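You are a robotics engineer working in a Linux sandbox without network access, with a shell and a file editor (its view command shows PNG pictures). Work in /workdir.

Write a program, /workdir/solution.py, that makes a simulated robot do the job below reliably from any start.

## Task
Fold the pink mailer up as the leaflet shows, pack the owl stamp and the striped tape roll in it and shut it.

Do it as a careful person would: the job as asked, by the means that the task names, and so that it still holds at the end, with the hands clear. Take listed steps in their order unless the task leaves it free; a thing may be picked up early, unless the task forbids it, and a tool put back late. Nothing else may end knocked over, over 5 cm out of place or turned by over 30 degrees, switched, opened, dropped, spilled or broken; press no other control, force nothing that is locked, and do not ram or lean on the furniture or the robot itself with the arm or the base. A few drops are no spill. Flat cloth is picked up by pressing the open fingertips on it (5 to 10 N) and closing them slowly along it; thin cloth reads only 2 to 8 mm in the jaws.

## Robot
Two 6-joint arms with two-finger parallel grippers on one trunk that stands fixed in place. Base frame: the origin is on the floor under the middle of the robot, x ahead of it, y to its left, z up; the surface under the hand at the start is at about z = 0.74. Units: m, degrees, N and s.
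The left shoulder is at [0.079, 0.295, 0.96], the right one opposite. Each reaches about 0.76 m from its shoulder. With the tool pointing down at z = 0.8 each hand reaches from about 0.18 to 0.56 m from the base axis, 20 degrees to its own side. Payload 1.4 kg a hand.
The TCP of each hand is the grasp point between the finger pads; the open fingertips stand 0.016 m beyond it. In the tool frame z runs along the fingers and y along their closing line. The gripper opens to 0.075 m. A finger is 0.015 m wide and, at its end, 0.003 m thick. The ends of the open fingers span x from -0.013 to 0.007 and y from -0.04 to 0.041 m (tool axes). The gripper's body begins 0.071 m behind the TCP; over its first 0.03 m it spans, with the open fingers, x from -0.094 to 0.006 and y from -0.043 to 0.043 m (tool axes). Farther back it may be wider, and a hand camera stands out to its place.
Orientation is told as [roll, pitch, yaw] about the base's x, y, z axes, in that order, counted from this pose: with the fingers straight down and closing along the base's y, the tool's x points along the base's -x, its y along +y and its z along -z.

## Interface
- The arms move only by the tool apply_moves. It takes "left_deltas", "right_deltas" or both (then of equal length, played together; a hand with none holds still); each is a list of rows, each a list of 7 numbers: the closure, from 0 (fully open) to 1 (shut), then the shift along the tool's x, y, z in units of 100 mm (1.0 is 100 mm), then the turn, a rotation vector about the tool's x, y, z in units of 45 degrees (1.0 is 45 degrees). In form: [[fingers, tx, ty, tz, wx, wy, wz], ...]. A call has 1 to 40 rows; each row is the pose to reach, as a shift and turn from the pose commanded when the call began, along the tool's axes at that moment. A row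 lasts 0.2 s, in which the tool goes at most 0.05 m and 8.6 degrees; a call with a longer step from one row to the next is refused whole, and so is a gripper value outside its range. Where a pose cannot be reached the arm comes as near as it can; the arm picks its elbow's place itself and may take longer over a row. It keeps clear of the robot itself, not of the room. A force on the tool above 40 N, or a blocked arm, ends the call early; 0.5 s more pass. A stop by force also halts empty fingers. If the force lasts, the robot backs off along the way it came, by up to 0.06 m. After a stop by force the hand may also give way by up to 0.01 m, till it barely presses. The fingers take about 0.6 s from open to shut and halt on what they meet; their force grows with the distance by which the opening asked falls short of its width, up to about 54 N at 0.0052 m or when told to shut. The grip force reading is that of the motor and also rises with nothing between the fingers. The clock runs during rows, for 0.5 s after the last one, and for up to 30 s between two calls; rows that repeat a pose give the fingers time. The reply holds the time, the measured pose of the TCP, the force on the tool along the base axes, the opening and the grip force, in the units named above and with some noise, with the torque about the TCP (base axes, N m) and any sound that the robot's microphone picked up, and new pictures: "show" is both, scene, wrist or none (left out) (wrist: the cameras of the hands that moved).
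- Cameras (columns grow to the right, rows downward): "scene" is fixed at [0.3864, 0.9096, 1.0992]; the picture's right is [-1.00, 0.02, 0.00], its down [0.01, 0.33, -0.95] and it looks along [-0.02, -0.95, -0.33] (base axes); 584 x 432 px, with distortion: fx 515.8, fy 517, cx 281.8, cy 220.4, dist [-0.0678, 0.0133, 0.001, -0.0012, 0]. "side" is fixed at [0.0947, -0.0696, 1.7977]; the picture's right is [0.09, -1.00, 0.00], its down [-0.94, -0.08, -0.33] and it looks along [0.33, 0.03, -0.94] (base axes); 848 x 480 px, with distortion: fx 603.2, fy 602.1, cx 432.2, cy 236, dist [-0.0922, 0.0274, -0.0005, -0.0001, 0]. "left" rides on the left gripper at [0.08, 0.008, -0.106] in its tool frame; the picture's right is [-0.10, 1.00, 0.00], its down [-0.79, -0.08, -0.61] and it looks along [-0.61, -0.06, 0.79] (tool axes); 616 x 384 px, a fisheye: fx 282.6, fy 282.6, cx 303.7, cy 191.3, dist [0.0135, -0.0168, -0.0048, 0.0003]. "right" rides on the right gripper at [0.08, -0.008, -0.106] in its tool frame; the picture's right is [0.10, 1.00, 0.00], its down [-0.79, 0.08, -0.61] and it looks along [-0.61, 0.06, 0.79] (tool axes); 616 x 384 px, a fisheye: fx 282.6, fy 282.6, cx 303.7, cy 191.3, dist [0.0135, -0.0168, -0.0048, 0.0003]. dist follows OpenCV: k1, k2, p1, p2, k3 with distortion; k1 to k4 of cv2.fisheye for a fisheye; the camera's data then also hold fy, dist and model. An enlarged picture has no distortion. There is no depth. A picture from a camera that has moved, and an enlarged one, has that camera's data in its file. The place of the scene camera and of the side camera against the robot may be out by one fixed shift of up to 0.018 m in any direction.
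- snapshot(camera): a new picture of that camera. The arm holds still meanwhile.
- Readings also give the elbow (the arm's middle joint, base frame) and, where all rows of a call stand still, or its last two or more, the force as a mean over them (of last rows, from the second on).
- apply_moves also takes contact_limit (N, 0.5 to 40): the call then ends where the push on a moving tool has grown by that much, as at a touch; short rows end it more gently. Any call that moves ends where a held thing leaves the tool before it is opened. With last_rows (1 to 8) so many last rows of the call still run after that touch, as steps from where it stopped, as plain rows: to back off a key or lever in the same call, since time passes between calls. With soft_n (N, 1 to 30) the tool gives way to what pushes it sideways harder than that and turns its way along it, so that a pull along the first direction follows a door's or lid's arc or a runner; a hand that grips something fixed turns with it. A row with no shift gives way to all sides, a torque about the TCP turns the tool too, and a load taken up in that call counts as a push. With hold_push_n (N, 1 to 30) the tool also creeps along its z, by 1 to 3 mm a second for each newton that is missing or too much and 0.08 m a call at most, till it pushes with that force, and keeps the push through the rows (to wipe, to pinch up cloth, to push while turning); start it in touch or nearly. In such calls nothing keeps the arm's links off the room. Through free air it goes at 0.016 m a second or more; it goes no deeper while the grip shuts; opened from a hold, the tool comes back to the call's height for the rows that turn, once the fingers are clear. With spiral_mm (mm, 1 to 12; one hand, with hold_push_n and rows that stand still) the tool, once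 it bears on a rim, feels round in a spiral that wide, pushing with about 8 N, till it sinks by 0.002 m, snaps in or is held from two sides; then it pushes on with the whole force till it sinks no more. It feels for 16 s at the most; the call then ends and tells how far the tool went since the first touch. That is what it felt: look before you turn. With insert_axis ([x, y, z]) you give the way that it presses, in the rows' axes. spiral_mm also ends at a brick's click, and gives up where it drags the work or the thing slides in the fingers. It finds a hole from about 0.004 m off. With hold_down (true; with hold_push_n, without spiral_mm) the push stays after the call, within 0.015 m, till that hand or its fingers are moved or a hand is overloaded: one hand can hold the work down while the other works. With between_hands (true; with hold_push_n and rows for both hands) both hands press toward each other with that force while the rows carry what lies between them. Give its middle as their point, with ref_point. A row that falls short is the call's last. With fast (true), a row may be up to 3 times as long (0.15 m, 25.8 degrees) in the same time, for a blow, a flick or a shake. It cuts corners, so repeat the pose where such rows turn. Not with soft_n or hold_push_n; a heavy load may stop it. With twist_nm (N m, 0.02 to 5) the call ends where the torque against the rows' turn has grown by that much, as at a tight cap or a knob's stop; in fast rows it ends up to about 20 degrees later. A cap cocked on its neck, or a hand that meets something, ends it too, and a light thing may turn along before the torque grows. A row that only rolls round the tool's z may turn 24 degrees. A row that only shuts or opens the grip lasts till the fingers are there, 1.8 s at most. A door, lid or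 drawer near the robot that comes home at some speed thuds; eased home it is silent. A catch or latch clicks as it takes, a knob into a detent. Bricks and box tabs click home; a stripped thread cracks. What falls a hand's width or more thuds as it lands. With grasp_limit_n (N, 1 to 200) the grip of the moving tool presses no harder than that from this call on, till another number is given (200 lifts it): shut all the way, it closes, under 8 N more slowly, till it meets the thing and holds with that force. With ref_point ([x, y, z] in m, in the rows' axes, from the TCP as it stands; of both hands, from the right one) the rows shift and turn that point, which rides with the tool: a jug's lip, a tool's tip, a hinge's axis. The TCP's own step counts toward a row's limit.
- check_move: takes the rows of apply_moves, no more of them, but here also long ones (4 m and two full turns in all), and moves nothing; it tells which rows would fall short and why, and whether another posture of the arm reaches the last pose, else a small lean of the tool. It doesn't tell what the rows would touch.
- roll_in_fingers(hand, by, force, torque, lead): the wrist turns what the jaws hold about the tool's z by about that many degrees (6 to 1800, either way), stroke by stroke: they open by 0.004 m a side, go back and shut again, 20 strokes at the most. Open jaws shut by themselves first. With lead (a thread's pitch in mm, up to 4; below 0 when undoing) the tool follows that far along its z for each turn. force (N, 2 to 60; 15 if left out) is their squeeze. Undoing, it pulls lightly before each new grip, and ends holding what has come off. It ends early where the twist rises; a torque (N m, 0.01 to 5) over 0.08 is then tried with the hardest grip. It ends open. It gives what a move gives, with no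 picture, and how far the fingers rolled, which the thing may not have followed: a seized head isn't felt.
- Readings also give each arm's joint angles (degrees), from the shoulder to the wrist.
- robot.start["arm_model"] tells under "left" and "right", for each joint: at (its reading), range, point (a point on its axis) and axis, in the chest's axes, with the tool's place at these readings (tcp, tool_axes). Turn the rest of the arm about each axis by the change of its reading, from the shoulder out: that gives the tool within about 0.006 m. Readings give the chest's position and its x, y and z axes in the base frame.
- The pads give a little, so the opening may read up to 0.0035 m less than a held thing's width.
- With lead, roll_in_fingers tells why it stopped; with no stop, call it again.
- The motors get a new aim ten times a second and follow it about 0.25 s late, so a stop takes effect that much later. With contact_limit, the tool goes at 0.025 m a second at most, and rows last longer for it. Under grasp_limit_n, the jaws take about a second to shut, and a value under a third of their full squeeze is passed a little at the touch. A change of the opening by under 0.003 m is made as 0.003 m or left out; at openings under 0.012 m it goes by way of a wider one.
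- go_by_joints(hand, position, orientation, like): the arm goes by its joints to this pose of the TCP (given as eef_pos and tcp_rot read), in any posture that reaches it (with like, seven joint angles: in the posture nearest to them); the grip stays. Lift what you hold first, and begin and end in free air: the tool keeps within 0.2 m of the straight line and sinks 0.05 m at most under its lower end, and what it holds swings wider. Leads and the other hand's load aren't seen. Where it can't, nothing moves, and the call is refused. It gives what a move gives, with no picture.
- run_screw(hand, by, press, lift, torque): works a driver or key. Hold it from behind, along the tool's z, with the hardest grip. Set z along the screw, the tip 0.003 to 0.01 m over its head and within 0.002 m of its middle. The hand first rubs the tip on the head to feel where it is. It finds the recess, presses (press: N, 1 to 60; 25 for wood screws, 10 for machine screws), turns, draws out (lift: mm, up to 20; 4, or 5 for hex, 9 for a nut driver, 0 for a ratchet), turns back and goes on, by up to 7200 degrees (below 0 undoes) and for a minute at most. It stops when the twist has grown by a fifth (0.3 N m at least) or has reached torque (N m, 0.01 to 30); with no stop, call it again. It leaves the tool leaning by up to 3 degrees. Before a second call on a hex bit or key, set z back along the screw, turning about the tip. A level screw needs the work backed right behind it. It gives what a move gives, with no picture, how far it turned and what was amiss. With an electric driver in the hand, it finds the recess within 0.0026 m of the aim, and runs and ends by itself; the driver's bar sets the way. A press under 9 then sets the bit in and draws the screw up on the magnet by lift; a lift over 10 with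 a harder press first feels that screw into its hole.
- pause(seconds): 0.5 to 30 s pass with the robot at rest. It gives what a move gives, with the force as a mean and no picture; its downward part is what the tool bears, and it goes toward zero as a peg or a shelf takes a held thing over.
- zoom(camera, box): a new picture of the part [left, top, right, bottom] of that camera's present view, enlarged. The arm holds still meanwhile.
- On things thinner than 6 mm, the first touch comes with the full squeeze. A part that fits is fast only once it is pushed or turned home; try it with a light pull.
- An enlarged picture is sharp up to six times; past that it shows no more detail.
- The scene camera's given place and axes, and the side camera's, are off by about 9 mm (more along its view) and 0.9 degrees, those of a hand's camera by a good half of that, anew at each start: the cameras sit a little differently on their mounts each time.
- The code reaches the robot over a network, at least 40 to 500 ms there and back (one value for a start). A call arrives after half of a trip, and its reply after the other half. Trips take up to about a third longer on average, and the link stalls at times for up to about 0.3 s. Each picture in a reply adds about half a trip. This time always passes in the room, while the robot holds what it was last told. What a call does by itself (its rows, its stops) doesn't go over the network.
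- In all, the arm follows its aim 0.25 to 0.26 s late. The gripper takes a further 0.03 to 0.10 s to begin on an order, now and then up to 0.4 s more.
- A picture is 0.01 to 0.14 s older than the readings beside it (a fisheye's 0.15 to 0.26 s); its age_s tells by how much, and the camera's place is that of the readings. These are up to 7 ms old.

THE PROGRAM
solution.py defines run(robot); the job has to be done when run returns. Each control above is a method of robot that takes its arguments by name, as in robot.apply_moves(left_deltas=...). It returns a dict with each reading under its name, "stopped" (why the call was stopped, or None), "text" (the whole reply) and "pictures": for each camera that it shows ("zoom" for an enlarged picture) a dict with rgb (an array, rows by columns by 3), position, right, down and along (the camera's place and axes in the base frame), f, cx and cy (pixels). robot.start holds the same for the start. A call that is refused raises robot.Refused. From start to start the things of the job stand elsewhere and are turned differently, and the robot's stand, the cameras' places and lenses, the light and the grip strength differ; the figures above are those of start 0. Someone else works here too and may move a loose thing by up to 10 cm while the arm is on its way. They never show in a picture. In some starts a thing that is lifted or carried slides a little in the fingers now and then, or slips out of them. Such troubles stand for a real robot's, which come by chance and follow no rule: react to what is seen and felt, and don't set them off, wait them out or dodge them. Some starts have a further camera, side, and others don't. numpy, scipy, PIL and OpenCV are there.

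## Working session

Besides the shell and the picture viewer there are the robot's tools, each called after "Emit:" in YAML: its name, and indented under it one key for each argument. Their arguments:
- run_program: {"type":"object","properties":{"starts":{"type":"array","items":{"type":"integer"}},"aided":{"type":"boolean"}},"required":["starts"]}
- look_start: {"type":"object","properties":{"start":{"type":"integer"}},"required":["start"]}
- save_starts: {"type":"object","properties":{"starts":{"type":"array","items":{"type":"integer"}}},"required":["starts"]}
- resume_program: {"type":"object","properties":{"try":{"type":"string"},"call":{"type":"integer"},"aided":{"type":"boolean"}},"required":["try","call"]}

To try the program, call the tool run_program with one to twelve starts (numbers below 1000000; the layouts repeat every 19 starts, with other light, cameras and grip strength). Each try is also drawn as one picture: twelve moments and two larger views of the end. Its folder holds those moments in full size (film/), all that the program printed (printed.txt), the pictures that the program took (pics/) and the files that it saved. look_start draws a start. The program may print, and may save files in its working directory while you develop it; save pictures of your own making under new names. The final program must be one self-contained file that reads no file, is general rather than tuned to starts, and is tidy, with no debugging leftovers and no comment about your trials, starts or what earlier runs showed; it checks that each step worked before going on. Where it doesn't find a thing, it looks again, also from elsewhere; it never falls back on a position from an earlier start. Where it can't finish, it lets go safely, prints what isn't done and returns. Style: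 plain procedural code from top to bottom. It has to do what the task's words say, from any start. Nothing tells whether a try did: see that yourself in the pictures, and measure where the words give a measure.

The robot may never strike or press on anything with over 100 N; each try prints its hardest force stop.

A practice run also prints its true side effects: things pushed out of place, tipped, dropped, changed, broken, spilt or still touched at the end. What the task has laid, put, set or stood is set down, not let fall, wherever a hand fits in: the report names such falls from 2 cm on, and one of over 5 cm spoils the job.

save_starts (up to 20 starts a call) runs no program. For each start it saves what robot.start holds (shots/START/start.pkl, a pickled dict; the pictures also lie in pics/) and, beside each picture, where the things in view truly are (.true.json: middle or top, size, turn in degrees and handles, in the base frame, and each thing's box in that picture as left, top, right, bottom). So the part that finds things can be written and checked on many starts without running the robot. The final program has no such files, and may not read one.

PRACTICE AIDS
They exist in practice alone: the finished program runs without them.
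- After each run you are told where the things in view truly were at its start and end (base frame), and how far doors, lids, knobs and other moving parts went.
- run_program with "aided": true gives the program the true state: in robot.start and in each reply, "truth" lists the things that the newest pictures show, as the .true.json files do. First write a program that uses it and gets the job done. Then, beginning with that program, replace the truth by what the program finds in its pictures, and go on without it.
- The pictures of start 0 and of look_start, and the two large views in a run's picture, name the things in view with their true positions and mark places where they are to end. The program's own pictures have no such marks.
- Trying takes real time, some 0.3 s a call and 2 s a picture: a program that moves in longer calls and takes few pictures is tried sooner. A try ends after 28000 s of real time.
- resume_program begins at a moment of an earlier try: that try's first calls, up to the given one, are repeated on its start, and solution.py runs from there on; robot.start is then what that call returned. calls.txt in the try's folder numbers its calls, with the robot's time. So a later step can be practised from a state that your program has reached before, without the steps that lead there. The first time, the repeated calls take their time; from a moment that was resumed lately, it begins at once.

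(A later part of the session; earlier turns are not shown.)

```bash
cd /workdir/dev; cat vis1.py cal0.py world0.py
```

```text
TABLE=0.74
HALF=0.0015
def make_panels():
    P={}
    def add(name,parent,hinge,axis,outline):
        P[name]=dict(parent=parent,hinge=np.r_[np.array(hinge)/1000,HALF],axis=np.r_[axis,0.],outline=np.array(outline,float)/1000)
    def mirrored(half): return half+[(-u,v) for u,v in half[::-1]]
    add('base',None,(0,0),(0,0),mirrored([(88.3,-51.6),(88.3,51.6)]))
    add('front','base',(0,-51.6),(-1,0),mirrored([(4,-104.5),(8.5,-108),(10.5,-114.3),(85,-114.3),(85,-51.6)]))
    add('back','base',(0,51.6),(1,0),mirrored([(85,51.6),(85,114.5)]))
    add('lid','back',(0,114.5),(1,0),mirrored([(76.5,114.5),(76.5,213.5)]))
    add('tuck','lid',(0,213.5),(1,0),mirrored([(72.5,213.5),(72.5,249),(70.8,257),(66,264),(59,268.7),(51,270.3)]))
    for n,s in (('L',-1),('R',1)):
        def side(pts,f=1): return [(s*u,f*v) for u,v in pts]
        ear=[(85,54.7),(128,54.7),(131.7,58.5),(131.7,96.5),(107.5,110.5),(85,112)]
        add('fear'+n,'front',(s*85,0),(0,-s),side(ear,-1))
        add('bear'+n,'back',(s*85,0),(0,-s),side(ear))
        add('outer'+n,'base',(s*88.3,0),(0,-s),side([(88.3,-52.7),(151.3,-52.7),(151.3,52.7),(88.3,52.7)]))
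        add('top'+n,'outer'+n,(s*151.3,0),(0,-s),side([(151.3,-48.9),(158,-48.7),(158,48.7),(151.3,48.9)]))
        add('inner'+n,'top'+n,(s*158,0),(0,-s),side([(158,-48.7),(218.5,-45.7),(218.5,45.7),(158,48.7)]))
        add('wing'+n,'lid',(s*76.5,0),(0,-s),side([(76.5,117),(85,117.5),(95,121),(104,127),(112,135),(120,145),(130.5,159),(130.5,187.5),(76.5,206.5)]))
    for name,p in P.items():
        o=p['outline']
        if np.sum(o[:,0]*np.roll(o[:,1],-1)-o[:,1]*np.roll(o[:,0],-1))<0: o=p['outline']=o[::-1]
        p['chain']=[] if p['parent'] is None else P[p['parent']]['chain']+[name]
    return P
PANELS=make_panels()
NAMES=list(PANELS)
def make_samples():
    pts=[];tan=[];own=[];crease=[]
    for i,(name,p) in enumerate(PANELS.items()):
        o=p['outline']
        for a,b in zip(o,np.roll(o,-1,0)):
            n=max(1,int(np.linalg.norm(b-a)/0.004))
            for t in (np.arange(n)+0.5)/n:
                x=a+(b-a)*t; d=(b-a)/np.linalg.norm(b-a); c=-1
                if name.startswith('inner') and abs(x[0])>0.218 and abs(x[1])<0.012: continue
                for j,(m,q) in enumerate(PANELS.items()):
                    if q['parent'] and name in (m,q['parent']) and abs(d@q['axis'][:2])>0.99 and abs((x-q['hinge'][:2])@[d[1],-d[0]])<1e-4: c=j
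                pts.append([*x,HALF]); tan.append([*d,0]); own.append(i); crease.append(c)
    return np.array(pts),np.array(tan),np.array(own),np.array(crease)
EDGE_PTS,EDGE_TAN,EDGE_OWN,EDGE_CREASE=make_samples()
HULLS=[cv2.convexHull(p['outline'].astype(np.float32))[:,0].astype(float) for p in PANELS.values()]
def rotv(v): return cv2.Rodrigues(np.asarray(v,float))[0]
def logr(R): return Rot.from_matrix(R).as_rotvec()
def panel_frames(box,ang):
    F={}
    for name,p in PANELS.items():
        if p['parent'] is None: F[name]=box; continue
        R=rotv(p['axis']*np.radians(ang.get(name,0.)))
        F[name]=F[p['parent']]@T(p['hinge']-R@p['hinge'],R)
    return F
def cam_pose(c): return T(c['position'],Rot.from_matrix(np.c_[c['right'],c['down'],c['along']]).as_matrix())
def pixels(c,X):
    if c.get('model')=='fisheye':
        r=np.hypot(X[:,0],X[:,1]); th=np.arctan2(r,X[:,2]); k=c['dist']; t2=th*th
        s=th*(1+t2*(k[0]+t2*(k[1]+t2*(k[2]+t2*k[3]))))/np.maximum(r,1e-9); x,y=X[:,0]*s,X[:,1]*s
    else:
        z=np.maximum(X[:,2],1e-3); x,y=np.clip(X[:,0]/z,-1.5,1.5) if 'dist' in c else X[:,0]/z,np.clip(X[:,1]/z,-1.5,1.5) if 'dist' in c else X[:,1]/z
        if 'dist' in c:
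            k1,k2,p1,p2,k3=c['dist']; r2=x*x+y*y; s=1+r2*(k1+r2*(k2+r2*k3))
            x,y=x*s+2*p1*x*y+p2*(r2+2*x*x),y*s+p1*(r2+2*y*y)+2*p2*x*y
    return np.c_[c['cx']+c['f']*x,c['cy']+c.get('fy',c['f'])*y]
def to_image(c,C,P): return pixels(c,(np.atleast_2d(P)-C[:3,3])@C[:3,:3])
def pixel_slopes(c,C,P):
    q=to_image(c,C,P)
    return q,np.stack([(to_image(c,C,P+1e-5*e)-q)/1e-5 for e in np.eye(3)],2)
def covered(F,eye,P,own,reach=0.995,grow=0.0):
    hit=np.zeros(len(P),bool)
    for i,name in enumerate(NAMES):
        M=F[name]; e=(eye-M[:3,3])@M[:3,:3]; X=(P-M[:3,3])@M[:3,:3]
        d=X[:,2]-e[2]; t=(HALF-e[2])/np.where(np.abs(d)<1e-9,1e-9,d)
        Q=e[:2]+t[:,None]*(X[:,:2]-e[:2]); h=HULLS[i]; E=np.roll(h,-1,0)-h
        N=np.c_[E[:,1],-E[:,0]]/np.linalg.norm(E,axis=1)[:,None]
        inside=((Q@N.T-np.sum(h*N,1)).max(1)<grow)
        hit|=inside&(t>0)&(t<reach)&(own!=i)
    return hit
def visible_edges(c,C,box,ang):
    F=panel_frames(box,ang); Ms=np.array([F[n] for n in NAMES])[EDGE_OWN]; eye=C[:3,3]
    P=np.einsum('nij,nj->ni',Ms[:,:3,:3],EDGE_PTS)+Ms[:,:3,3]; D=np.einsum('nij,nj->ni',Ms[:,:3,:3],EDGE_TAN)
    N=Ms[:,:3,2]; out=np.cross(D,N); view=eye-P; view/=np.linalg.norm(view,axis=1)[:,None]
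    face=np.sum(view*N,1); P=P+N*np.sign(face)[:,None]*HALF
    fold=np.array([ang.get(n,0.) for n in NAMES]+[0.])[EDGE_CREASE]
    keep=(np.abs(face)>0.12)&((EDGE_CREASE<0)|((fold>50)&(face<0)))
    q=to_image(c,C,P); H,W=c['rgb'].shape[:2]
    keep&=(q[:,0]>3)&(q[:,0]<W-4)&(q[:,1]>3)&(q[:,1]<H-4)&(-view@C[:3,2]>0.3)
    i=np.flatnonzero(keep); i=i[~covered(F,eye,P[i],EDGE_OWN[i],grow=0.002)]
    P,D,out=P[i],D[i],out[i]; q,G=pixel_slopes(c,C,P)
    t=np.einsum('nij,nj->ni',G,D); n=np.c_[t[:,1],-t[:,0]]/(np.linalg.norm(t,axis=1)[:,None]+1e-9)
    n*=np.sign(np.sum(n*np.einsum('nij,nj->ni',G,out),1))[:,None]
    free=~covered(F,eye,P+out*0.006,EDGE_OWN[i],reach=10,grow=0.001)
    return dict(P=P,q=q,n=n,G=G,own=EDGE_OWN[i],free=free,crease=EDGE_CREASE[i]>=0,F=F)
def features(c):
    if 'feat' not in c:
        im=cv2.GaussianBlur(c['rgb'].astype(np.float32),(0,0),0.7 if 'dist' in c else 1.2); L=np.log(im+6)
        rg,bg=L[...,0]-L[...,1],L[...,2]-L[...,1]
        pink=np.clip((bg+0.2)/0.12,0,1)*np.maximum(np.clip((rg-0.10)/0.06,0,1),np.clip((im[...,0]-235)/12,0,1))*np.clip((0.85-rg)/0.15,0,1)*np.clip((im[...,0]-60)/25,0,1)
        robot=((im[...,0]<110)&(rg<0.24)&(bg>-0.17)).astype(np.uint8)
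        k=5 if 'dist' in c else 9
        robot=cv2.dilate(cv2.morphologyEx(robot,cv2.MORPH_OPEN,np.ones((k,k),np.uint8)),np.ones((7,7),np.uint8))
        c['feat']=np.dstack([L.mean(2),bg,pink,robot]).astype(np.float32)
    return c['feat']
def match_edges(c,e,reach,outline_only):
    """Offset along each edge normal to the likeliest border of a pink face, and its weight."""
    s=np.arange(-reach-4,reach+4.01,0.5); t=np.c_[-e['n'][:,1],e['n'][:,0]]; V=0
    for k in (-1.2,0,1.2):
        xy=(e['q'][:,None]+k*t[:,None]+s[None,:,None]*e['n'][:,None]).astype(np.float32)
        V=V+cv2.remap(features(c),xy[...,0],xy[...,1],cv2.INTER_LINEAR,borderMode=cv2.BORDER_REPLICATE)/3
    def at(k): return V[:,8+k:V.shape[1]-8+k]
    d=at(2)-at(-2); s=s[8:-8]
    inside=np.minimum(at(-4)[...,2],at(-7)[...,2]); outside=np.maximum(at(5)[...,2],at(8)[...,2])
    g=np.hypot(d[...,0],1.5*d[...,1])
    peak=np.zeros_like(g,bool); peak[:,1:-1]=(g[:,1:-1]>=g[:,:-2])&(g[:,1:-1]>g[:,2:])
    score=peak*np.clip((g-0.04)/0.12,0,1)*inside*(np.maximum(at(0)[...,3],at(4)[...,3])<0.3)
    score*=np.where(e['free'][:,None],1-0.8*outside,0. if outline_only else 1.)
    score*=np.exp(-0.5*(s/(0.7*reach))**2)
    k=np.clip(score.argmax(1),1,len(s)-2); r=np.arange(len(k))
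    a,b,cc=g[r,k-1],g[r,k],g[r,k+1]
    off=s[k]+0.5*np.clip(0.5*(a-cc)/np.minimum(a-2*b+cc,-1e-6),-1,1)
    return off,score[r,k]*(score[r,k]>0.12)
FINGER_OUTLINE=np.array([(6.5,19.57,-40),(6.5,13.33,-25),(6.5,7.83,-12),(6.5,6.34,-5),(6.5,5.53,0),(6.5,4.06,8),(6.5,3.01,14),(6.5,2.55,16),(6.5,0,16),(-4.56,0,16),(-11.84,0,8),(-18.36,0,0),(-24.85,0,-10),(-31.31,0,-20)])/1000
FINGER_COUNTS=[5,5,4,3,4,4,1,2,3,3,3,3,3]
def find_mount(h,r):
    c=r['pictures'][h]; M0=np.linalg.inv(meas(h,r))@cam_pose(c); P=[];D=[];side=[]
    for s in (-1,1):
        Q=(FINGER_OUTLINE+[0,0.0375,0])*[1,s,1]
        for a,b,n in zip(Q,Q[1:],FINGER_COUNTS):
            for t in (np.arange(n)+.5)/n: P.append(a+(b-a)*t); D.append(b-a); side.append(s)
    P,D,side=map(np.array,(P,D,side)); red=cv2.GaussianBlur(c['rgb'][...,0].astype(np.float32),(0,0),0.7)
    sig=np.r_[[0.004]*3,[0.006]*3]; x=np.zeros(6); M=M0
    for reach in (20,14,10,6,4,3,3):
        q,G=pixel_slopes(c,M,P); t=np.einsum('nij,nj->ni',G,D); n=np.c_[t[:,1],-t[:,0]]/np.linalg.norm(t,axis=1)[:,None]*-side[:,None]
        s=np.arange(-reach-1,reach+1.01,.25); xy=(q[:,None]+s[None,:,None]*n[:,None]).astype(np.float32)
        V=cv2.remap(red,xy[...,0],xy[...,1],cv2.INTER_CUBIC); step=(V[:,8:]-V[:,:-8])*(V[:,:-8]<140)
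        off=s[4:-4][step.argmax(1)]; w=step.max(1)>25
        g=np.einsum('ni,nij->nj',n,G); J=np.c_[-g,-np.cross(P-M[:3,3],g)]; dx=np.zeros(6)
        for it in range(6):
            W=w/(1+((off-J@dx)/max(0.6,reach/4*(3-it)))**2)
            dx=np.linalg.solve(J.T@(J*W[:,None])+np.diag(sig**-2.),J.T@(W*off)-x/sig**2)
        x+=dx; M=T(M0[:3,3]+x[:3],rotv(x[3:])@M0[:3,:3])
    return M,float(np.mean(w&(np.abs(off-J@dx)<0.7)))
HINGES=NAMES[1:]
SLOT={'box':slice(0,6),'left':slice(6,12),'right':slice(12,18),'scene':slice(18,24),'side':slice(24,30)}
NSTATE=30+len(HINGES)
CHAIN=np.array([[k in PANELS[m]['chain'] for k in HINGES] for m in NAMES])
def setup_world(start,box):
    S.box=box; S.ang={k:0. for k in HINGES}; S.dq={h:np.zeros(6) for h in HANDS}
    S.camfix={c:np.eye(4) for c in ('scene','side')}; S.seen_at={h:joints(h) for h in HANDS}
    arm=np.radians([0.8,0.8,0.8,2.5,2.5,3.5]); cam=np.r_[[0.012]*3,np.radians([0.8]*3)]
    S.cov=np.diag(np.r_[0.02,0.02,0.002,1e-4,1e-4,0.05,arm,arm,cam,cam,np.radians([0.1]*len(HINGES))]**2)
    S.mount={h:find_mount(h,start)[0] for h in HANDS}
def loosen(shift=0.,turn=0.,**hinges):
    for i,s in ((0,shift),(1,shift),(5,np.radians(turn))): S.cov[i,i]+=s*s
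    for k,(a,s) in hinges.items():
        i=30+HINGES.index(k); S.cov[i,:]=S.cov[:,i]=0; S.cov[i,i]=np.radians(s)**2
        if a is not None: S.ang[k]=float(a)
def true_pose(h,r=None):
    r=r or S.last; q=np.array(r[h+'_joint angles'])[JI]
    return meas(h,r)@np.linalg.inv(fk(h,q))@fk(h,q+S.dq[h])
STIFF=np.array([80,80,80,10,10,10.])
def aim(h,G,q0=None,F=None):
    q,e=ik(h,G,joints(h) if q0 is None else q0); M,ax,pt=fk(h,q,True); give=0
    if F is not None: give=np.degrees(np.cross(ax,M[:3,3]+0.016*M[:3,2]-pt)@F/STIFF)
    return G@np.linalg.inv(M)@fk(h,q-S.dq[h]+give),q,e
def view_pose(v):
    if v['cam'] in HANDS: C=true_pose(v['cam'],v['r'])@S.mount[v['cam']]
    else: C=cam_pose(v['pic'])@S.camfix[v['cam']]
    return T(C[:3,3]+v['x'][:3],rotv(v['x'][3:])@C[:3,:3])
def observe(views,reaches=(14,9,6,4,3)):
    """One filter update from pictures; views: (camera name, reply, picture)."""
    views=[dict(cam=cam,r=r,pic=pic,x=np.zeros(6)) for cam,r,pic in views]; n=NSTATE+6*len(views)
    for v in views:
        if v['cam'] in HANDS:
            h=v['cam']; q=np.array(v['r'][h+'_joint angles'])[JI]; way=np.linalg.norm(q-S.seen_at[h]); S.seen_at[h]=q
            S.cov[SLOT[h],SLOT[h]]+=np.diag(np.radians(np.array([.3,.5,.5,1,1,1])*(0.03+min(way,90)/150))**2)
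    prior=np.zeros((n,n)); prior[:NSTATE,:NSTATE]=np.linalg.inv(S.cov)
    prior[NSTATE:,NSTATE:]=np.diag(np.tile(np.r_[[0.0003]*3,[0.001]*3],len(views))**-2.)
    x=np.zeros(n); A=prior
    for reach in reaches:
        rows=[]
        for j,v in enumerate(views):
            c=v['pic']; C=v['C']=view_pose(v); e=visible_edges(c,C,S.box,S.ang)
            if len(e['P'])==0: continue
            scale=np.clip(np.median(np.linalg.norm(e['G'],axis=(1,2)))/1800,0.6,2)
            off,w=match_edges(c,e,max(3,int(reach*scale)),reach>10)
            g=np.einsum('ni,nij->nj',e['n'],e['G']); J=np.zeros((len(g),n)); P=e['P']
            J[:,:3]=g; J[:,3:6]=np.cross(P-S.box[:3,3],g)
            J[:,NSTATE+6*j:NSTATE+6*j+6]=own=np.c_[-g,-np.cross(P-C[:3,3],g)]
            if v['cam'] in HANDS:
                h=v['cam']; _,ax,pt=fk(h,np.array(v['r'][h+'_joint angles'])[JI]+S.dq[h],True)
                J[:,SLOT[h]]=np.array([-np.cross(P-p,g)@a for a,p in zip(ax,pt)]).T
            else: J[:,SLOT[v['cam']]]=own
            for k,name in enumerate(HINGES):
                M=e['F'][name]; p=PANELS[name]
                J[:,30+k]=CHAIN[e['own'],k]*(np.cross(P-M[:3,:3]@p['hinge']-M[:3,3],g)@(M[:3,:3]@p['axis']))
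            noise=np.hypot(0.6,np.linalg.norm(g,axis=1)*np.where(e['crease'],0.0012,0.0005))
            rows.append((J,off,w,noise,np.maximum(noise*1.5,reach*scale/5),e['own']))
        if not rows: return dict(n=0,share=0.,views=views,by={})
        J,off,w,noise,tol,own=[np.concatenate(a) for a in zip(*rows)]; dx=np.zeros(n)
        for it in range(6):
            W=w/(1+((off-J@dx)/(tol*max(1,3-it)))**2)**2/noise**2/6
            A=J.T@(J*W[:,None])+prior; dx=np.linalg.solve(A,J.T@(W*off)-prior@x)
        x+=dx; S.box=T(S.box[:3,3]+dx[:3],rotv(dx[3:6])@S.box[:3,:3])
        for h in HANDS: S.dq[h]=S.dq[h]+np.degrees(dx[SLOT[h]])
        for cam in S.camfix:
            if cam in S.robot.start['pictures']:
                G=cam_pose(S.robot.start['pictures'][cam]); C=G@S.camfix[cam]; d=dx[SLOT[cam]]
                S.camfix[cam]=np.linalg.inv(G)@T(C[:3,3]+d[:3],rotv(d[3:])@C[:3,:3])
        for k,name in enumerate(HINGES): S.ang[name]+=np.degrees(dx[30+k])
        for j,v in enumerate(views): v['x']=v['x']+dx[NSTATE+6*j:NSTATE+6*j+6]
    S.cov=np.linalg.inv(A)[:NSTATE,:NSTATE]; S.cov=(S.cov+S.cov.T)/2
    good=(w>0)&(np.abs(off-J@dx)<2*noise)
    for v in views: v['C']=view_pose(v)
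    return dict(n=int(good.sum()),share=float(good.mean()),views=views,by={m:(int(good[own==i].sum()),int((own==i).sum())) for i,m in enumerate(NAMES)})
def draw(v,k=2):
    c=v['pic']; im=cv2.resize(c['rgb'][:,:,::-1],None,fx=k,fy=k,interpolation=cv2.INTER_CUBIC); e=visible_edges(c,v['C'],S.box,S.ang)
    if len(e['q']):
        off,w=match_edges(c,e,3,False)
        for q,o,ww in zip(e['q'],off,w):
            cv2.circle(im,tuple(((q+0.5)*k-0.5).round().astype(int)),1,(0,255,0) if ww>0 and abs(o)<1.5 else (255,0,0),-1)
    return im

def agreement(v,ang,names):
    e=visible_edges(v['pic'],v['C'],S.box,ang); m=CHAIN[e['own']][:,[HINGES.index(k) for k in names]].any(1)
    if not m.any(): return 0.
    e={k:x[m] for k,x in e.items() if k!='F'}; off,w=match_edges(v['pic'],e,4,False)
    return float(np.sum(w*np.exp(-0.5*(off/2.5)**2)))
def scan(views,name,lo,hi,step=2.):
    views=[dict(cam=cam,r=r,pic=pic,x=np.zeros(6)) for cam,r,pic in views]
    for v in views: v['C']=view_pose(v)
    A=np.arange(lo,hi+0.1,step); sc=[sum(agreement(v,{**S.ang,name:a},[name]) for v in views) for a in A]
    loosen(**{name:(A[int(np.argmax(sc))],3)})
```

```bash
cd /workdir/dev; cat lib0.py ex1.py pr0.py mk.sh pr.sh txt.py mont.py n/t.py; cat e8.py | head -60; ls ../runs/015_start6 ../runs/015_start6/pics | head -40
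```

```text
import numpy as np, cv2, pickle, time, re
from scipy.spatial.transform import Rotation as Rot
np.set_printoptions(precision=4,suppress=True,linewidth=200)
DOWN=np.diag([-1.,1.,-1.])
HANDS=('left','right')
class S: pass
def rpy(r,p,y): return Rot.from_euler('xyz',[r,p,y],degrees=True).as_matrix()@DOWN
def rot(ax,deg):
    ax=np.asarray(ax,float); return Rot.from_rotvec(ax/np.linalg.norm(ax)*np.radians(deg)).as_matrix()
def T(p,R):
    M=np.eye(4); M[:3,:3]=R; M[:3,3]=p; return M
def meas(h,r=None):
    r=r or S.last
    return T(r[h+'_eef_pos'],rpy(*r[h+'_tcp_rot']))
def init(robot):
    S.robot=robot; S.last=robot.start; S.log=[]; S.truth={}
    S.cmd={h:meas(h) for h in HANDS}; S.grip={h:float(np.clip(1-robot.start[h+'_opening']/0.075,0,1)) for h in HANDS}
    note(robot.start,'start')
def note(r,tag=''):
    if 'left_eef_pos' in r: S.last=r
    for t in r.get('truth') or []: S.truth[t['name']]=t
    S.log.append(dict(r=r,tag=tag,cmd={h:S.cmd[h].copy() for h in HANDS}))
    return r
def dump(): pickle.dump(S.log,open('log.pkl','wb'))
def lerp(A,B,t):
    rv=Rot.from_matrix(A[:3,:3].T@B[:3,:3]).as_rotvec()
    return T(A[:3,3]*(1-t)+B[:3,3]*t,A[:3,:3]@Rot.from_rotvec(rv*t).as_matrix())
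def dist(A,B):
    return np.linalg.norm(A[:3,3]-B[:3,3]),np.degrees(np.linalg.norm(Rot.from_matrix(A[:3,:3].T@B[:3,:3]).as_rotvec()))
def play(paths,grips=None,show=None,**kw):
    n=len(next(iter(paths.values())))
    for i in range(0,n,40):
        a={}
        for h,P in paths.items():
            I=np.linalg.inv(S.cmd[h]); rows=[]
            for k,M in enumerate(P[i:i+40]):
                D=I@M
                g=S.grip[h] if not grips or h not in grips else (grips[h][i+k] if np.ndim(grips[h]) else grips[h])
                rows.append([float(g),*map(float,D[:3,3]*10),*map(float,Rot.from_matrix(D[:3,:3]).as_rotvec(degrees=True)/45)])
            a[h+'_deltas']=rows
        if show and i+40>=n: a['show']=show
        r=S.robot.apply_moves(**a,**kw)
        prev={h:S.cmd[h] for h in paths}
        for h,P in paths.items():
            S.cmd[h]=P[min(i+40,n)-1].copy(); S.grip[h]=a[h+'_deltas'][-1][0]
        note(r,'move')
        msg=[x for x in r['text'].split('\n') if not re.match(r'(time_s|stops so far|left_|right_|chest|(left|right) joints allow)',x)]
        if msg: print('   MSG',[m[:170] for m in msg])
        if r['stopped'] or 'out of reach' in r['text']:
            r['short']=True
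            for h,P in paths.items():
                Q=[prev[h]]+P[i:i+40]; M=meas(h)
                C=[lerp(a_,b_,t) for a_,b_ in zip(Q,Q[1:]) for t in np.linspace(0,1,11)]
                c=min(C,key=lambda c:dist(c,M)[0]+0.001*dist(c,M)[1])
                S.cmd[h]=c if "on the row's line" in r['text'] else M
            S.log[-1]['cmd']={h:S.cmd[h].copy() for h in HANDS}
            break
    return r
def go(left=None,right=None,gl=None,gr=None,step=0.03,astep=7.,hold=0,**kw):
    W={h:(w if isinstance(w,list) else [w]) for h,w in (('left',left),('right',right)) if w is not None}
    G={h:g for h,g in (('left',gl),('right',gr)) if g is not None}
    for h in G: W.setdefault(h,[S.cmd[h]])
    m=max(len(w) for w in W.values()); cur={h:S.cmd[h] for h in W}; P={h:[] for h in W}
    for k in range(m):
        tg={h:W[h][min(k,len(W[h])-1)] for h in W}
        n=max(1,*[int(np.ceil(max(dist(cur[h],tg[h])[0]/step,dist(cur[h],tg[h])[1]/astep))) for h in W])
        for h in W: P[h]+=[lerp(cur[h],tg[h],(i+1)/n) for i in range(n)]
        cur=tg
    for h in W: P[h]+=[P[h][-1]]*hold
    return play(P,G,**kw)
def err(h):
    M=meas(h); C=S.cmd[h]
    return np.round((M[:3,3]-C[:3,3])*1000,1),np.round(Rot.from_matrix(M[:3,:3]@C[:3,:3].T).as_rotvec(degrees=True),1)
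def st(h,tag=''):
    r=S.last; print(tag,h,'t',r['time_s'],'pos',r[h+'_eef_pos'],'err',*err(h),'F',r[h+'_wrist_force'],'op',r[h+'_opening'],'q',r[h+'_joint angles'])
def snap(c): return note(S.robot.snapshot(camera=c),'snap')['pictures'][c]
def project(c,P):
    X=(np.atleast_2d(P)-c['position'])@np.array([c['right'],c['down'],c['along']]).T
    if c.get('model')=='fisheye':
        r=np.hypot(X[:,0],X[:,1]); th=np.arctan2(r,X[:,2]); k=c['dist']; t2=th*th
        s=th*(1+t2*(k[0]+t2*(k[1]+t2*(k[2]+t2*k[3]))))/np.maximum(r,1e-9); x,y=X[:,0]*s,X[:,1]*s
    else:
        x,y=X[:,0]/X[:,2],X[:,1]/X[:,2]
        if 'dist' in c:
            k1,k2,p1,p2,k3=c['dist']; r2=x*x+y*y; s=1+r2*(k1+r2*(k2+r2*k3))
            x,y=x*s+2*p1*x*y+p2*(r2+2*x*x),y*s+p1*(r2+2*y*y)+2*p2*x*y
    return np.c_[c['cx']+c['f']*x,c['cy']+c.get('fy',c['f'])*y]
def zoom_at(cam,P,rad):
    c=S.robot.start['pictures'].get(cam) or S.cams[cam]
    u=project(c,P)[0]; d=np.linalg.norm(np.asarray(P)-c['position']); w=c['f']*rad/d; H,W=c['rgb'].shape[:2]
    b=[max(0,u[0]-w*W/H),max(0,u[1]-w),min(W,u[0]+w*W/H),min(H,u[1]+w)]
    return note(S.robot.zoom(camera=cam,box=[int(x) for x in b]),'zoom')['pictures']['zoom']
def views_of(r): return [(c,r,p) for c,p in r['pictures'].items()]
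def begin(robot):
    init(robot); setup_kin(robot.start); setup_world(robot.start,box_truth()); S.k=0
    observe([v for v in views_of(robot.start) if v[0] not in HANDS],(20,14,9,6,4,3))
    observe([v for v in views_of(robot.start) if v[0] in HANDS],(30,24,14,9,6,4,3))
def tipnow(h,off=(0,0,0.016)): return (np.linalg.inv(S.box)@true_pose(h)@np.r_[off,1])[:3]
def mv(left=None,right=None,**kw):
    W={}
    for h,w in (('left',left),('right',right)):
        if w is None: continue
        q=None; W[h]=[]
        for G in (w if isinstance(w,list) else [w]):
            G,F=G if isinstance(G,tuple) else (G,(0,0,0))
            C,q,e=aim(h,S.box@G,q,S.box[:3,:3]@F); W[h].append(C)
            if e>0.002: print('   UNREACHABLE',h,e,q.round())
    return go(**W,**kw)
def see(*hs,tag='',cheat=True,reaches=(14,9,6,4,3)):
    vs=[]
    for h in hs:
        if h in HANDS:
            r=note(S.robot.snapshot(camera=h),'snap'); vs.append((h,r if 'left_eef_pos' in r else S.last,r['pictures'][h]))
        else: p=zoom_at(h,S.box[:3,3]+[0,0,0.04],0.17); vs.append((h,S.last,p))
    if cheat:
        for t in S.log[-1]['r'].get('truth') or []:
            k=TRUE.get(t['name'][12:])
            if k and abs(t['now']-S.ang[k])>1: loosen(**{k:(t['now'],1)})
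    i=observe(vs,reaches)
    for v in i['views']:
        S.k+=1; cv2.imwrite('v%02d_%s_%s.jpg'%(S.k,v['cam'],tag),draw(v,2 if v['cam'] in HANDS else 1))
    t=S.truth['pink mailer']
    print('%s t%.0f n%d %.2f'%(tag,S.last['time_s'],i['n'],i['share']),'box',np.round((S.box[:2,3]-t['centre'][:2])*1000,1),t['centre'],t['yaw'],t['tilt'],*[h[0]+str(np.round(tipnow(h)*1000,1)) for h in HANDS],' '.join('%s=%.0f'%(k,a) for k,a in S.ang.items() if abs(a)>1.5))
    return i
def forces(tag=''):
    print('  ',tag,*[h[0]+str(np.round(tipnow(h)*1000,1))+'F'+str(np.round(S.box[:3,:3].T@push(h),1)) for h in HANDS])
TRUE={'front wall':'front','back wall':'back','lid':'lid','tuck flap':'tuck'}
for a,b in (('left','L'),('right','R')):
    TRUE.update({a+' front ear':'fear'+b,a+' back ear':'bear'+b,a+' outer wall':'outer'+b,a+' wall top':'top'+b,a+' inner wall':'inner'+b,a+' lid wing':'wing'+b})
np.set_printoptions(formatter={'all':lambda x:'%g'%x})
def push(h):
    M,ax,pt=fk(h,joints(h),True); J=np.vstack([np.cross(ax,M[:3,3]-pt).T,ax.T]); C=S.cmd[h]; Mm=meas(h)
    dq=np.linalg.solve(J,np.r_[C[:3,3]-Mm[:3,3],logr(C[:3,:3]@Mm[:3,:3].T)])
    Jt=np.cross(ax,M[:3,3]+0.016*M[:3,2]-pt); w=1/np.array([.5,.5,.5,.1,.1,.1])
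    return np.linalg.lstsq(Jt*w[:,None],STIFF*dq*w,rcond=None)[0]
def cs(th): return np.cos(np.radians(th)),np.sin(np.radians(th))
def closeup(h,off,tag):
    c=S.robot.start['pictures'][h]; q=to_image(c,S.mount[h],np.array(off))[0]
    p=note(S.robot.zoom(camera=h,box=[int(q[0]-60),int(q[1]-40),int(q[0]+60),int(q[1]+36)]),'zoom')['pictures']['zoom']
    S.k+=1; cv2.imwrite('c%02d_%s.jpg'%(S.k,tag),p['rgb'][:,:,::-1])
def now(k): return S.truth['pink mailer '+[a for a,b in TRUE.items() if b==k][0]]['now']
def line(tag,h,off):
    print('  ',tag,np.round(tipnow(h,off)*1000,1),'F',np.round(S.box[:3,:3].T@push(h),1),*['%s=%g'%(TRUE[k],v) for k,v in angs().items()])
UP=np.array([0,0,1.]); CO=(0.006,0,0.016)
class Stop(Exception): pass
def mx(**kw):
    r=mv(**kw)
    if r.get('short'): raise Stop()
    return r
def hold(h,H,lean,F=16,side=(0,0)):
    rad=S.box[:3,:3].T@np.array([.7,.7 if h=='right' else -.7,0]); R=frame(rad*lean+[0,0,-1],-rad)
    return [tip((*H,z),R,CO) for z in (.08,.015,.003)]+[(tip((*H,.003),R,CO),(*side,-F))]
def pad(d,x,tilt,g):
    d=np.array([*d,0.]); R=frame(d*tilt-UP,(*x,0)); return R,(0,-np.sign(R[:,1]@d)*0.0375*(1-g),0.016)
def lift(h,o,d,x,L,top,N=5,g=.4,P=2,log=False,**kw):
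    R,off=pad(d,x,.2,g); d=np.array([*d,0.]); o=np.array([*o,0.]); G=lambda p:tip(p,R,off); e=o-L*d
    mx(**{h:G(e-.006*d+.01*UP),'g'+h[0]:g},hold=1)
    mx(**{h:G(e-.003*d-.001*UP)},step=.005,hold=1); z=tipnow(h,off)[2]; line('down',h,off)
    mx(**{h:(G(e+z*UP),N*d-2*UP)},step=.005,hold=1,**kw); line('edge',h,off); e=tipnow(h,off)
    W=[(G(e+L*(1-c)*d+L*s*UP),(N*c+P*s)*d+(P*c-N*s)*UP) for c,s in map(cs,np.arange(0,top+1,3))]
    if log:
        for w in W: mx(**{h:w},step=.003); line('arc',h,off)
    else: mx(**{h:W},step=.003); line('arc',h,off)
    mx(**{h:G(e-.008*d+.6*L*cs(top)[1]*UP)},step=.01,hold=1); line('off',h,off)
def face(o,d,r,a,b,R,off,P=0):
    d=np.array([*d,0.]); o=np.array([*o,.0015])
    return [(tip(o+r*(s*UP-c*d)-.0015*(s*d+c*UP),R,off),P*(s*d+c*UP)) for c,s in map(cs,np.linspace(a,b,int(abs(b-a)/6)+2))]
#!/bin/bash
cd /workdir/dev; cat "$@" > /workdir/solution.py; python3 -m py_compile /workdir/solution.py
#!/bin/bash
d=$(ls -d /workdir/runs/* | tail -1); echo $d; cat $d/printed.txt | cut -c1-${1:-230}
import pickle,sys,glob,re
d=sorted(glob.glob('/workdir/runs/*'))[-1] if sys.argv[1]=='last' else glob.glob('/workdir/runs/'+sys.argv[1]+'*')[0]
L=pickle.load(open(d+'/log.pkl','rb'))
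for i,l in enumerate(L):
    t=[x for x in l['r']['text'].split('\n') if not re.match(r'(time_s|left_|right_|chest|(left|right) joints allow)',x) and l['tag']!='zoom']
    if t: print(i,l['r'].get('time_s'),t, l['r'].get('stopped'))
print([k for k in L[1]['r']])
import cv2,numpy as np,sys,glob
def mont(files,out,cols=3,w=640):
    ims=[]
    for f in files:
        im=cv2.imread(f) if isinstance(f,str) else f
        im=cv2.resize(im,(w,int(w*im.shape[0]/im.shape[1])),interpolation=cv2.INTER_AREA if im.shape[1]>w else cv2.INTER_CUBIC).copy()
        if isinstance(f,str): cv2.putText(im,f.split('/')[-1][:-4],(4,16),0,0.5,(0,255,255),1)
        ims.append(im)
    rows=[]
    for i in range(0,len(ims),cols):
        r=ims[i:i+cols]; H=max(x.shape[0] for x in r)
        r=[np.pad(x,((0,H-x.shape[0]),(0,0),(0,0))) for x in r]
        r+=[np.zeros_like(r[0])]*(cols-len(r)); rows.append(np.hstack(r))
    cv2.imwrite(out,np.vstack(rows))
if __name__=='__main__':
    fs=[]
    for a in sys.argv[3:]: fs+=sorted(glob.glob(a))
    mont(fs,'/workdir/m.png',int(sys.argv[1]),int(sys.argv[2]))
import pickle
exec(open('core.py').read())
st=pickle.load(open('/workdir/shots/4/start.pkl','rb')); read_arms(st); S.last=st
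r=np.random.default_rng(0)
for h in HANDS:
    q=r.uniform([-60,-20,30,-80,10,-110],[60,60,150,80,170,110],(200,6)); M=fk(h,q)[0]; e=np.abs(ik(h,M)-q).max(1); print(np.percentile(e,[50,90,100]), apart(fk(h,joints(h))[0][0],reading(h)))
B=pickle.load(open('../clearB.pkl','rb'))
e=[arm_room(balls('left',ik('left',b[1]),b[0]),balls('right',ik('right',b[2]),b[0])) for b in B]; print(np.percentile(e,[0,5,25,50,75,95,100])*1000)
def run(robot):
    init(robot); setup_kin(robot.start); rng=np.random.default_rng(1); out=[]
    def rand(h,p):
        for _ in range(50):
            s=1 if h=='left' else -1; a=rng.uniform(0,2*np.pi); t=rng.uniform(0,.9); z=np.array([t*np.cos(a)+.2,t*np.sin(a)-.2*s,-1])
            b=rng.uniform(0,2*np.pi); G=tip(p,frame(z,(np.cos(b),np.sin(b),0))); q,e=ik(h,G,joints(h))
            if e<1e-3 and (q>S.arm[h]['rng'][:,0]+8).all() and (q<S.arm[h]['rng'][:,1]-8).all(): return G,q
        return None,None
    def row(h,G,g):
        D=np.linalg.inv(S.cmd[h])@G; return [g,*map(float,D[:3,3]*10),*map(float,Rot.from_matrix(D[:3,:3]).as_rotvec(degrees=True)/45)]
    for g in (0,1):
        go(gl=g,gr=g,hold=4)
        for k in range(260):
            pr=np.array([rng.uniform(.27,.45),rng.uniform(-.05,.2),rng.uniform(.75,.83)]); a=rng.uniform(.5,3.0); d=np.array([np.cos(a),np.sin(a),0])
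            pl=pr+.27*d; pl[2]=rng.uniform(.75,.86)
            if pl[0]<.2 or pl[0]>.55: continue
            Gr,qr=rand('right',pr); Gl,ql=rand('left',pl)
            if Gr is None or Gl is None: continue
            L=[T(Gl[:3,3]-d*.01*i,Gl[:3,:3]) for i in range(28)]
            try: r=robot.check_move(left_deltas=[row('left',G,g) for G in L],right_deltas=[row('right',Gr,g)]*len(L))
            except robot.Refused as e: print(e); continue
            out.append(dict(g=g,Gr=Gr,qr=qr,L=L,ql=ql,d=d,text=r['text']))
    pickle.dump(out,open('clear.pkl','wb')); print(len(out)); [print(o['text'][:60],o['text'][-170:]) for o in out[:3]]
../runs/015_start6:
calls.txt
film
film.png
log.pkl
pics
printed.txt
solution.py
v01_left_near.jpg
v02_right_near.jpg
v03_left_hold.jpg

../runs/015_start6/pics:
000_left.json
000_left.png
000_right.json
000_right.png
000_scene.json
000_scene.png
000_side.json
000_side.png
003_left.json
003_left.png
005_right.json
005_right.png
007_left.json
007_left.png
008_side.json
008_side.png
```

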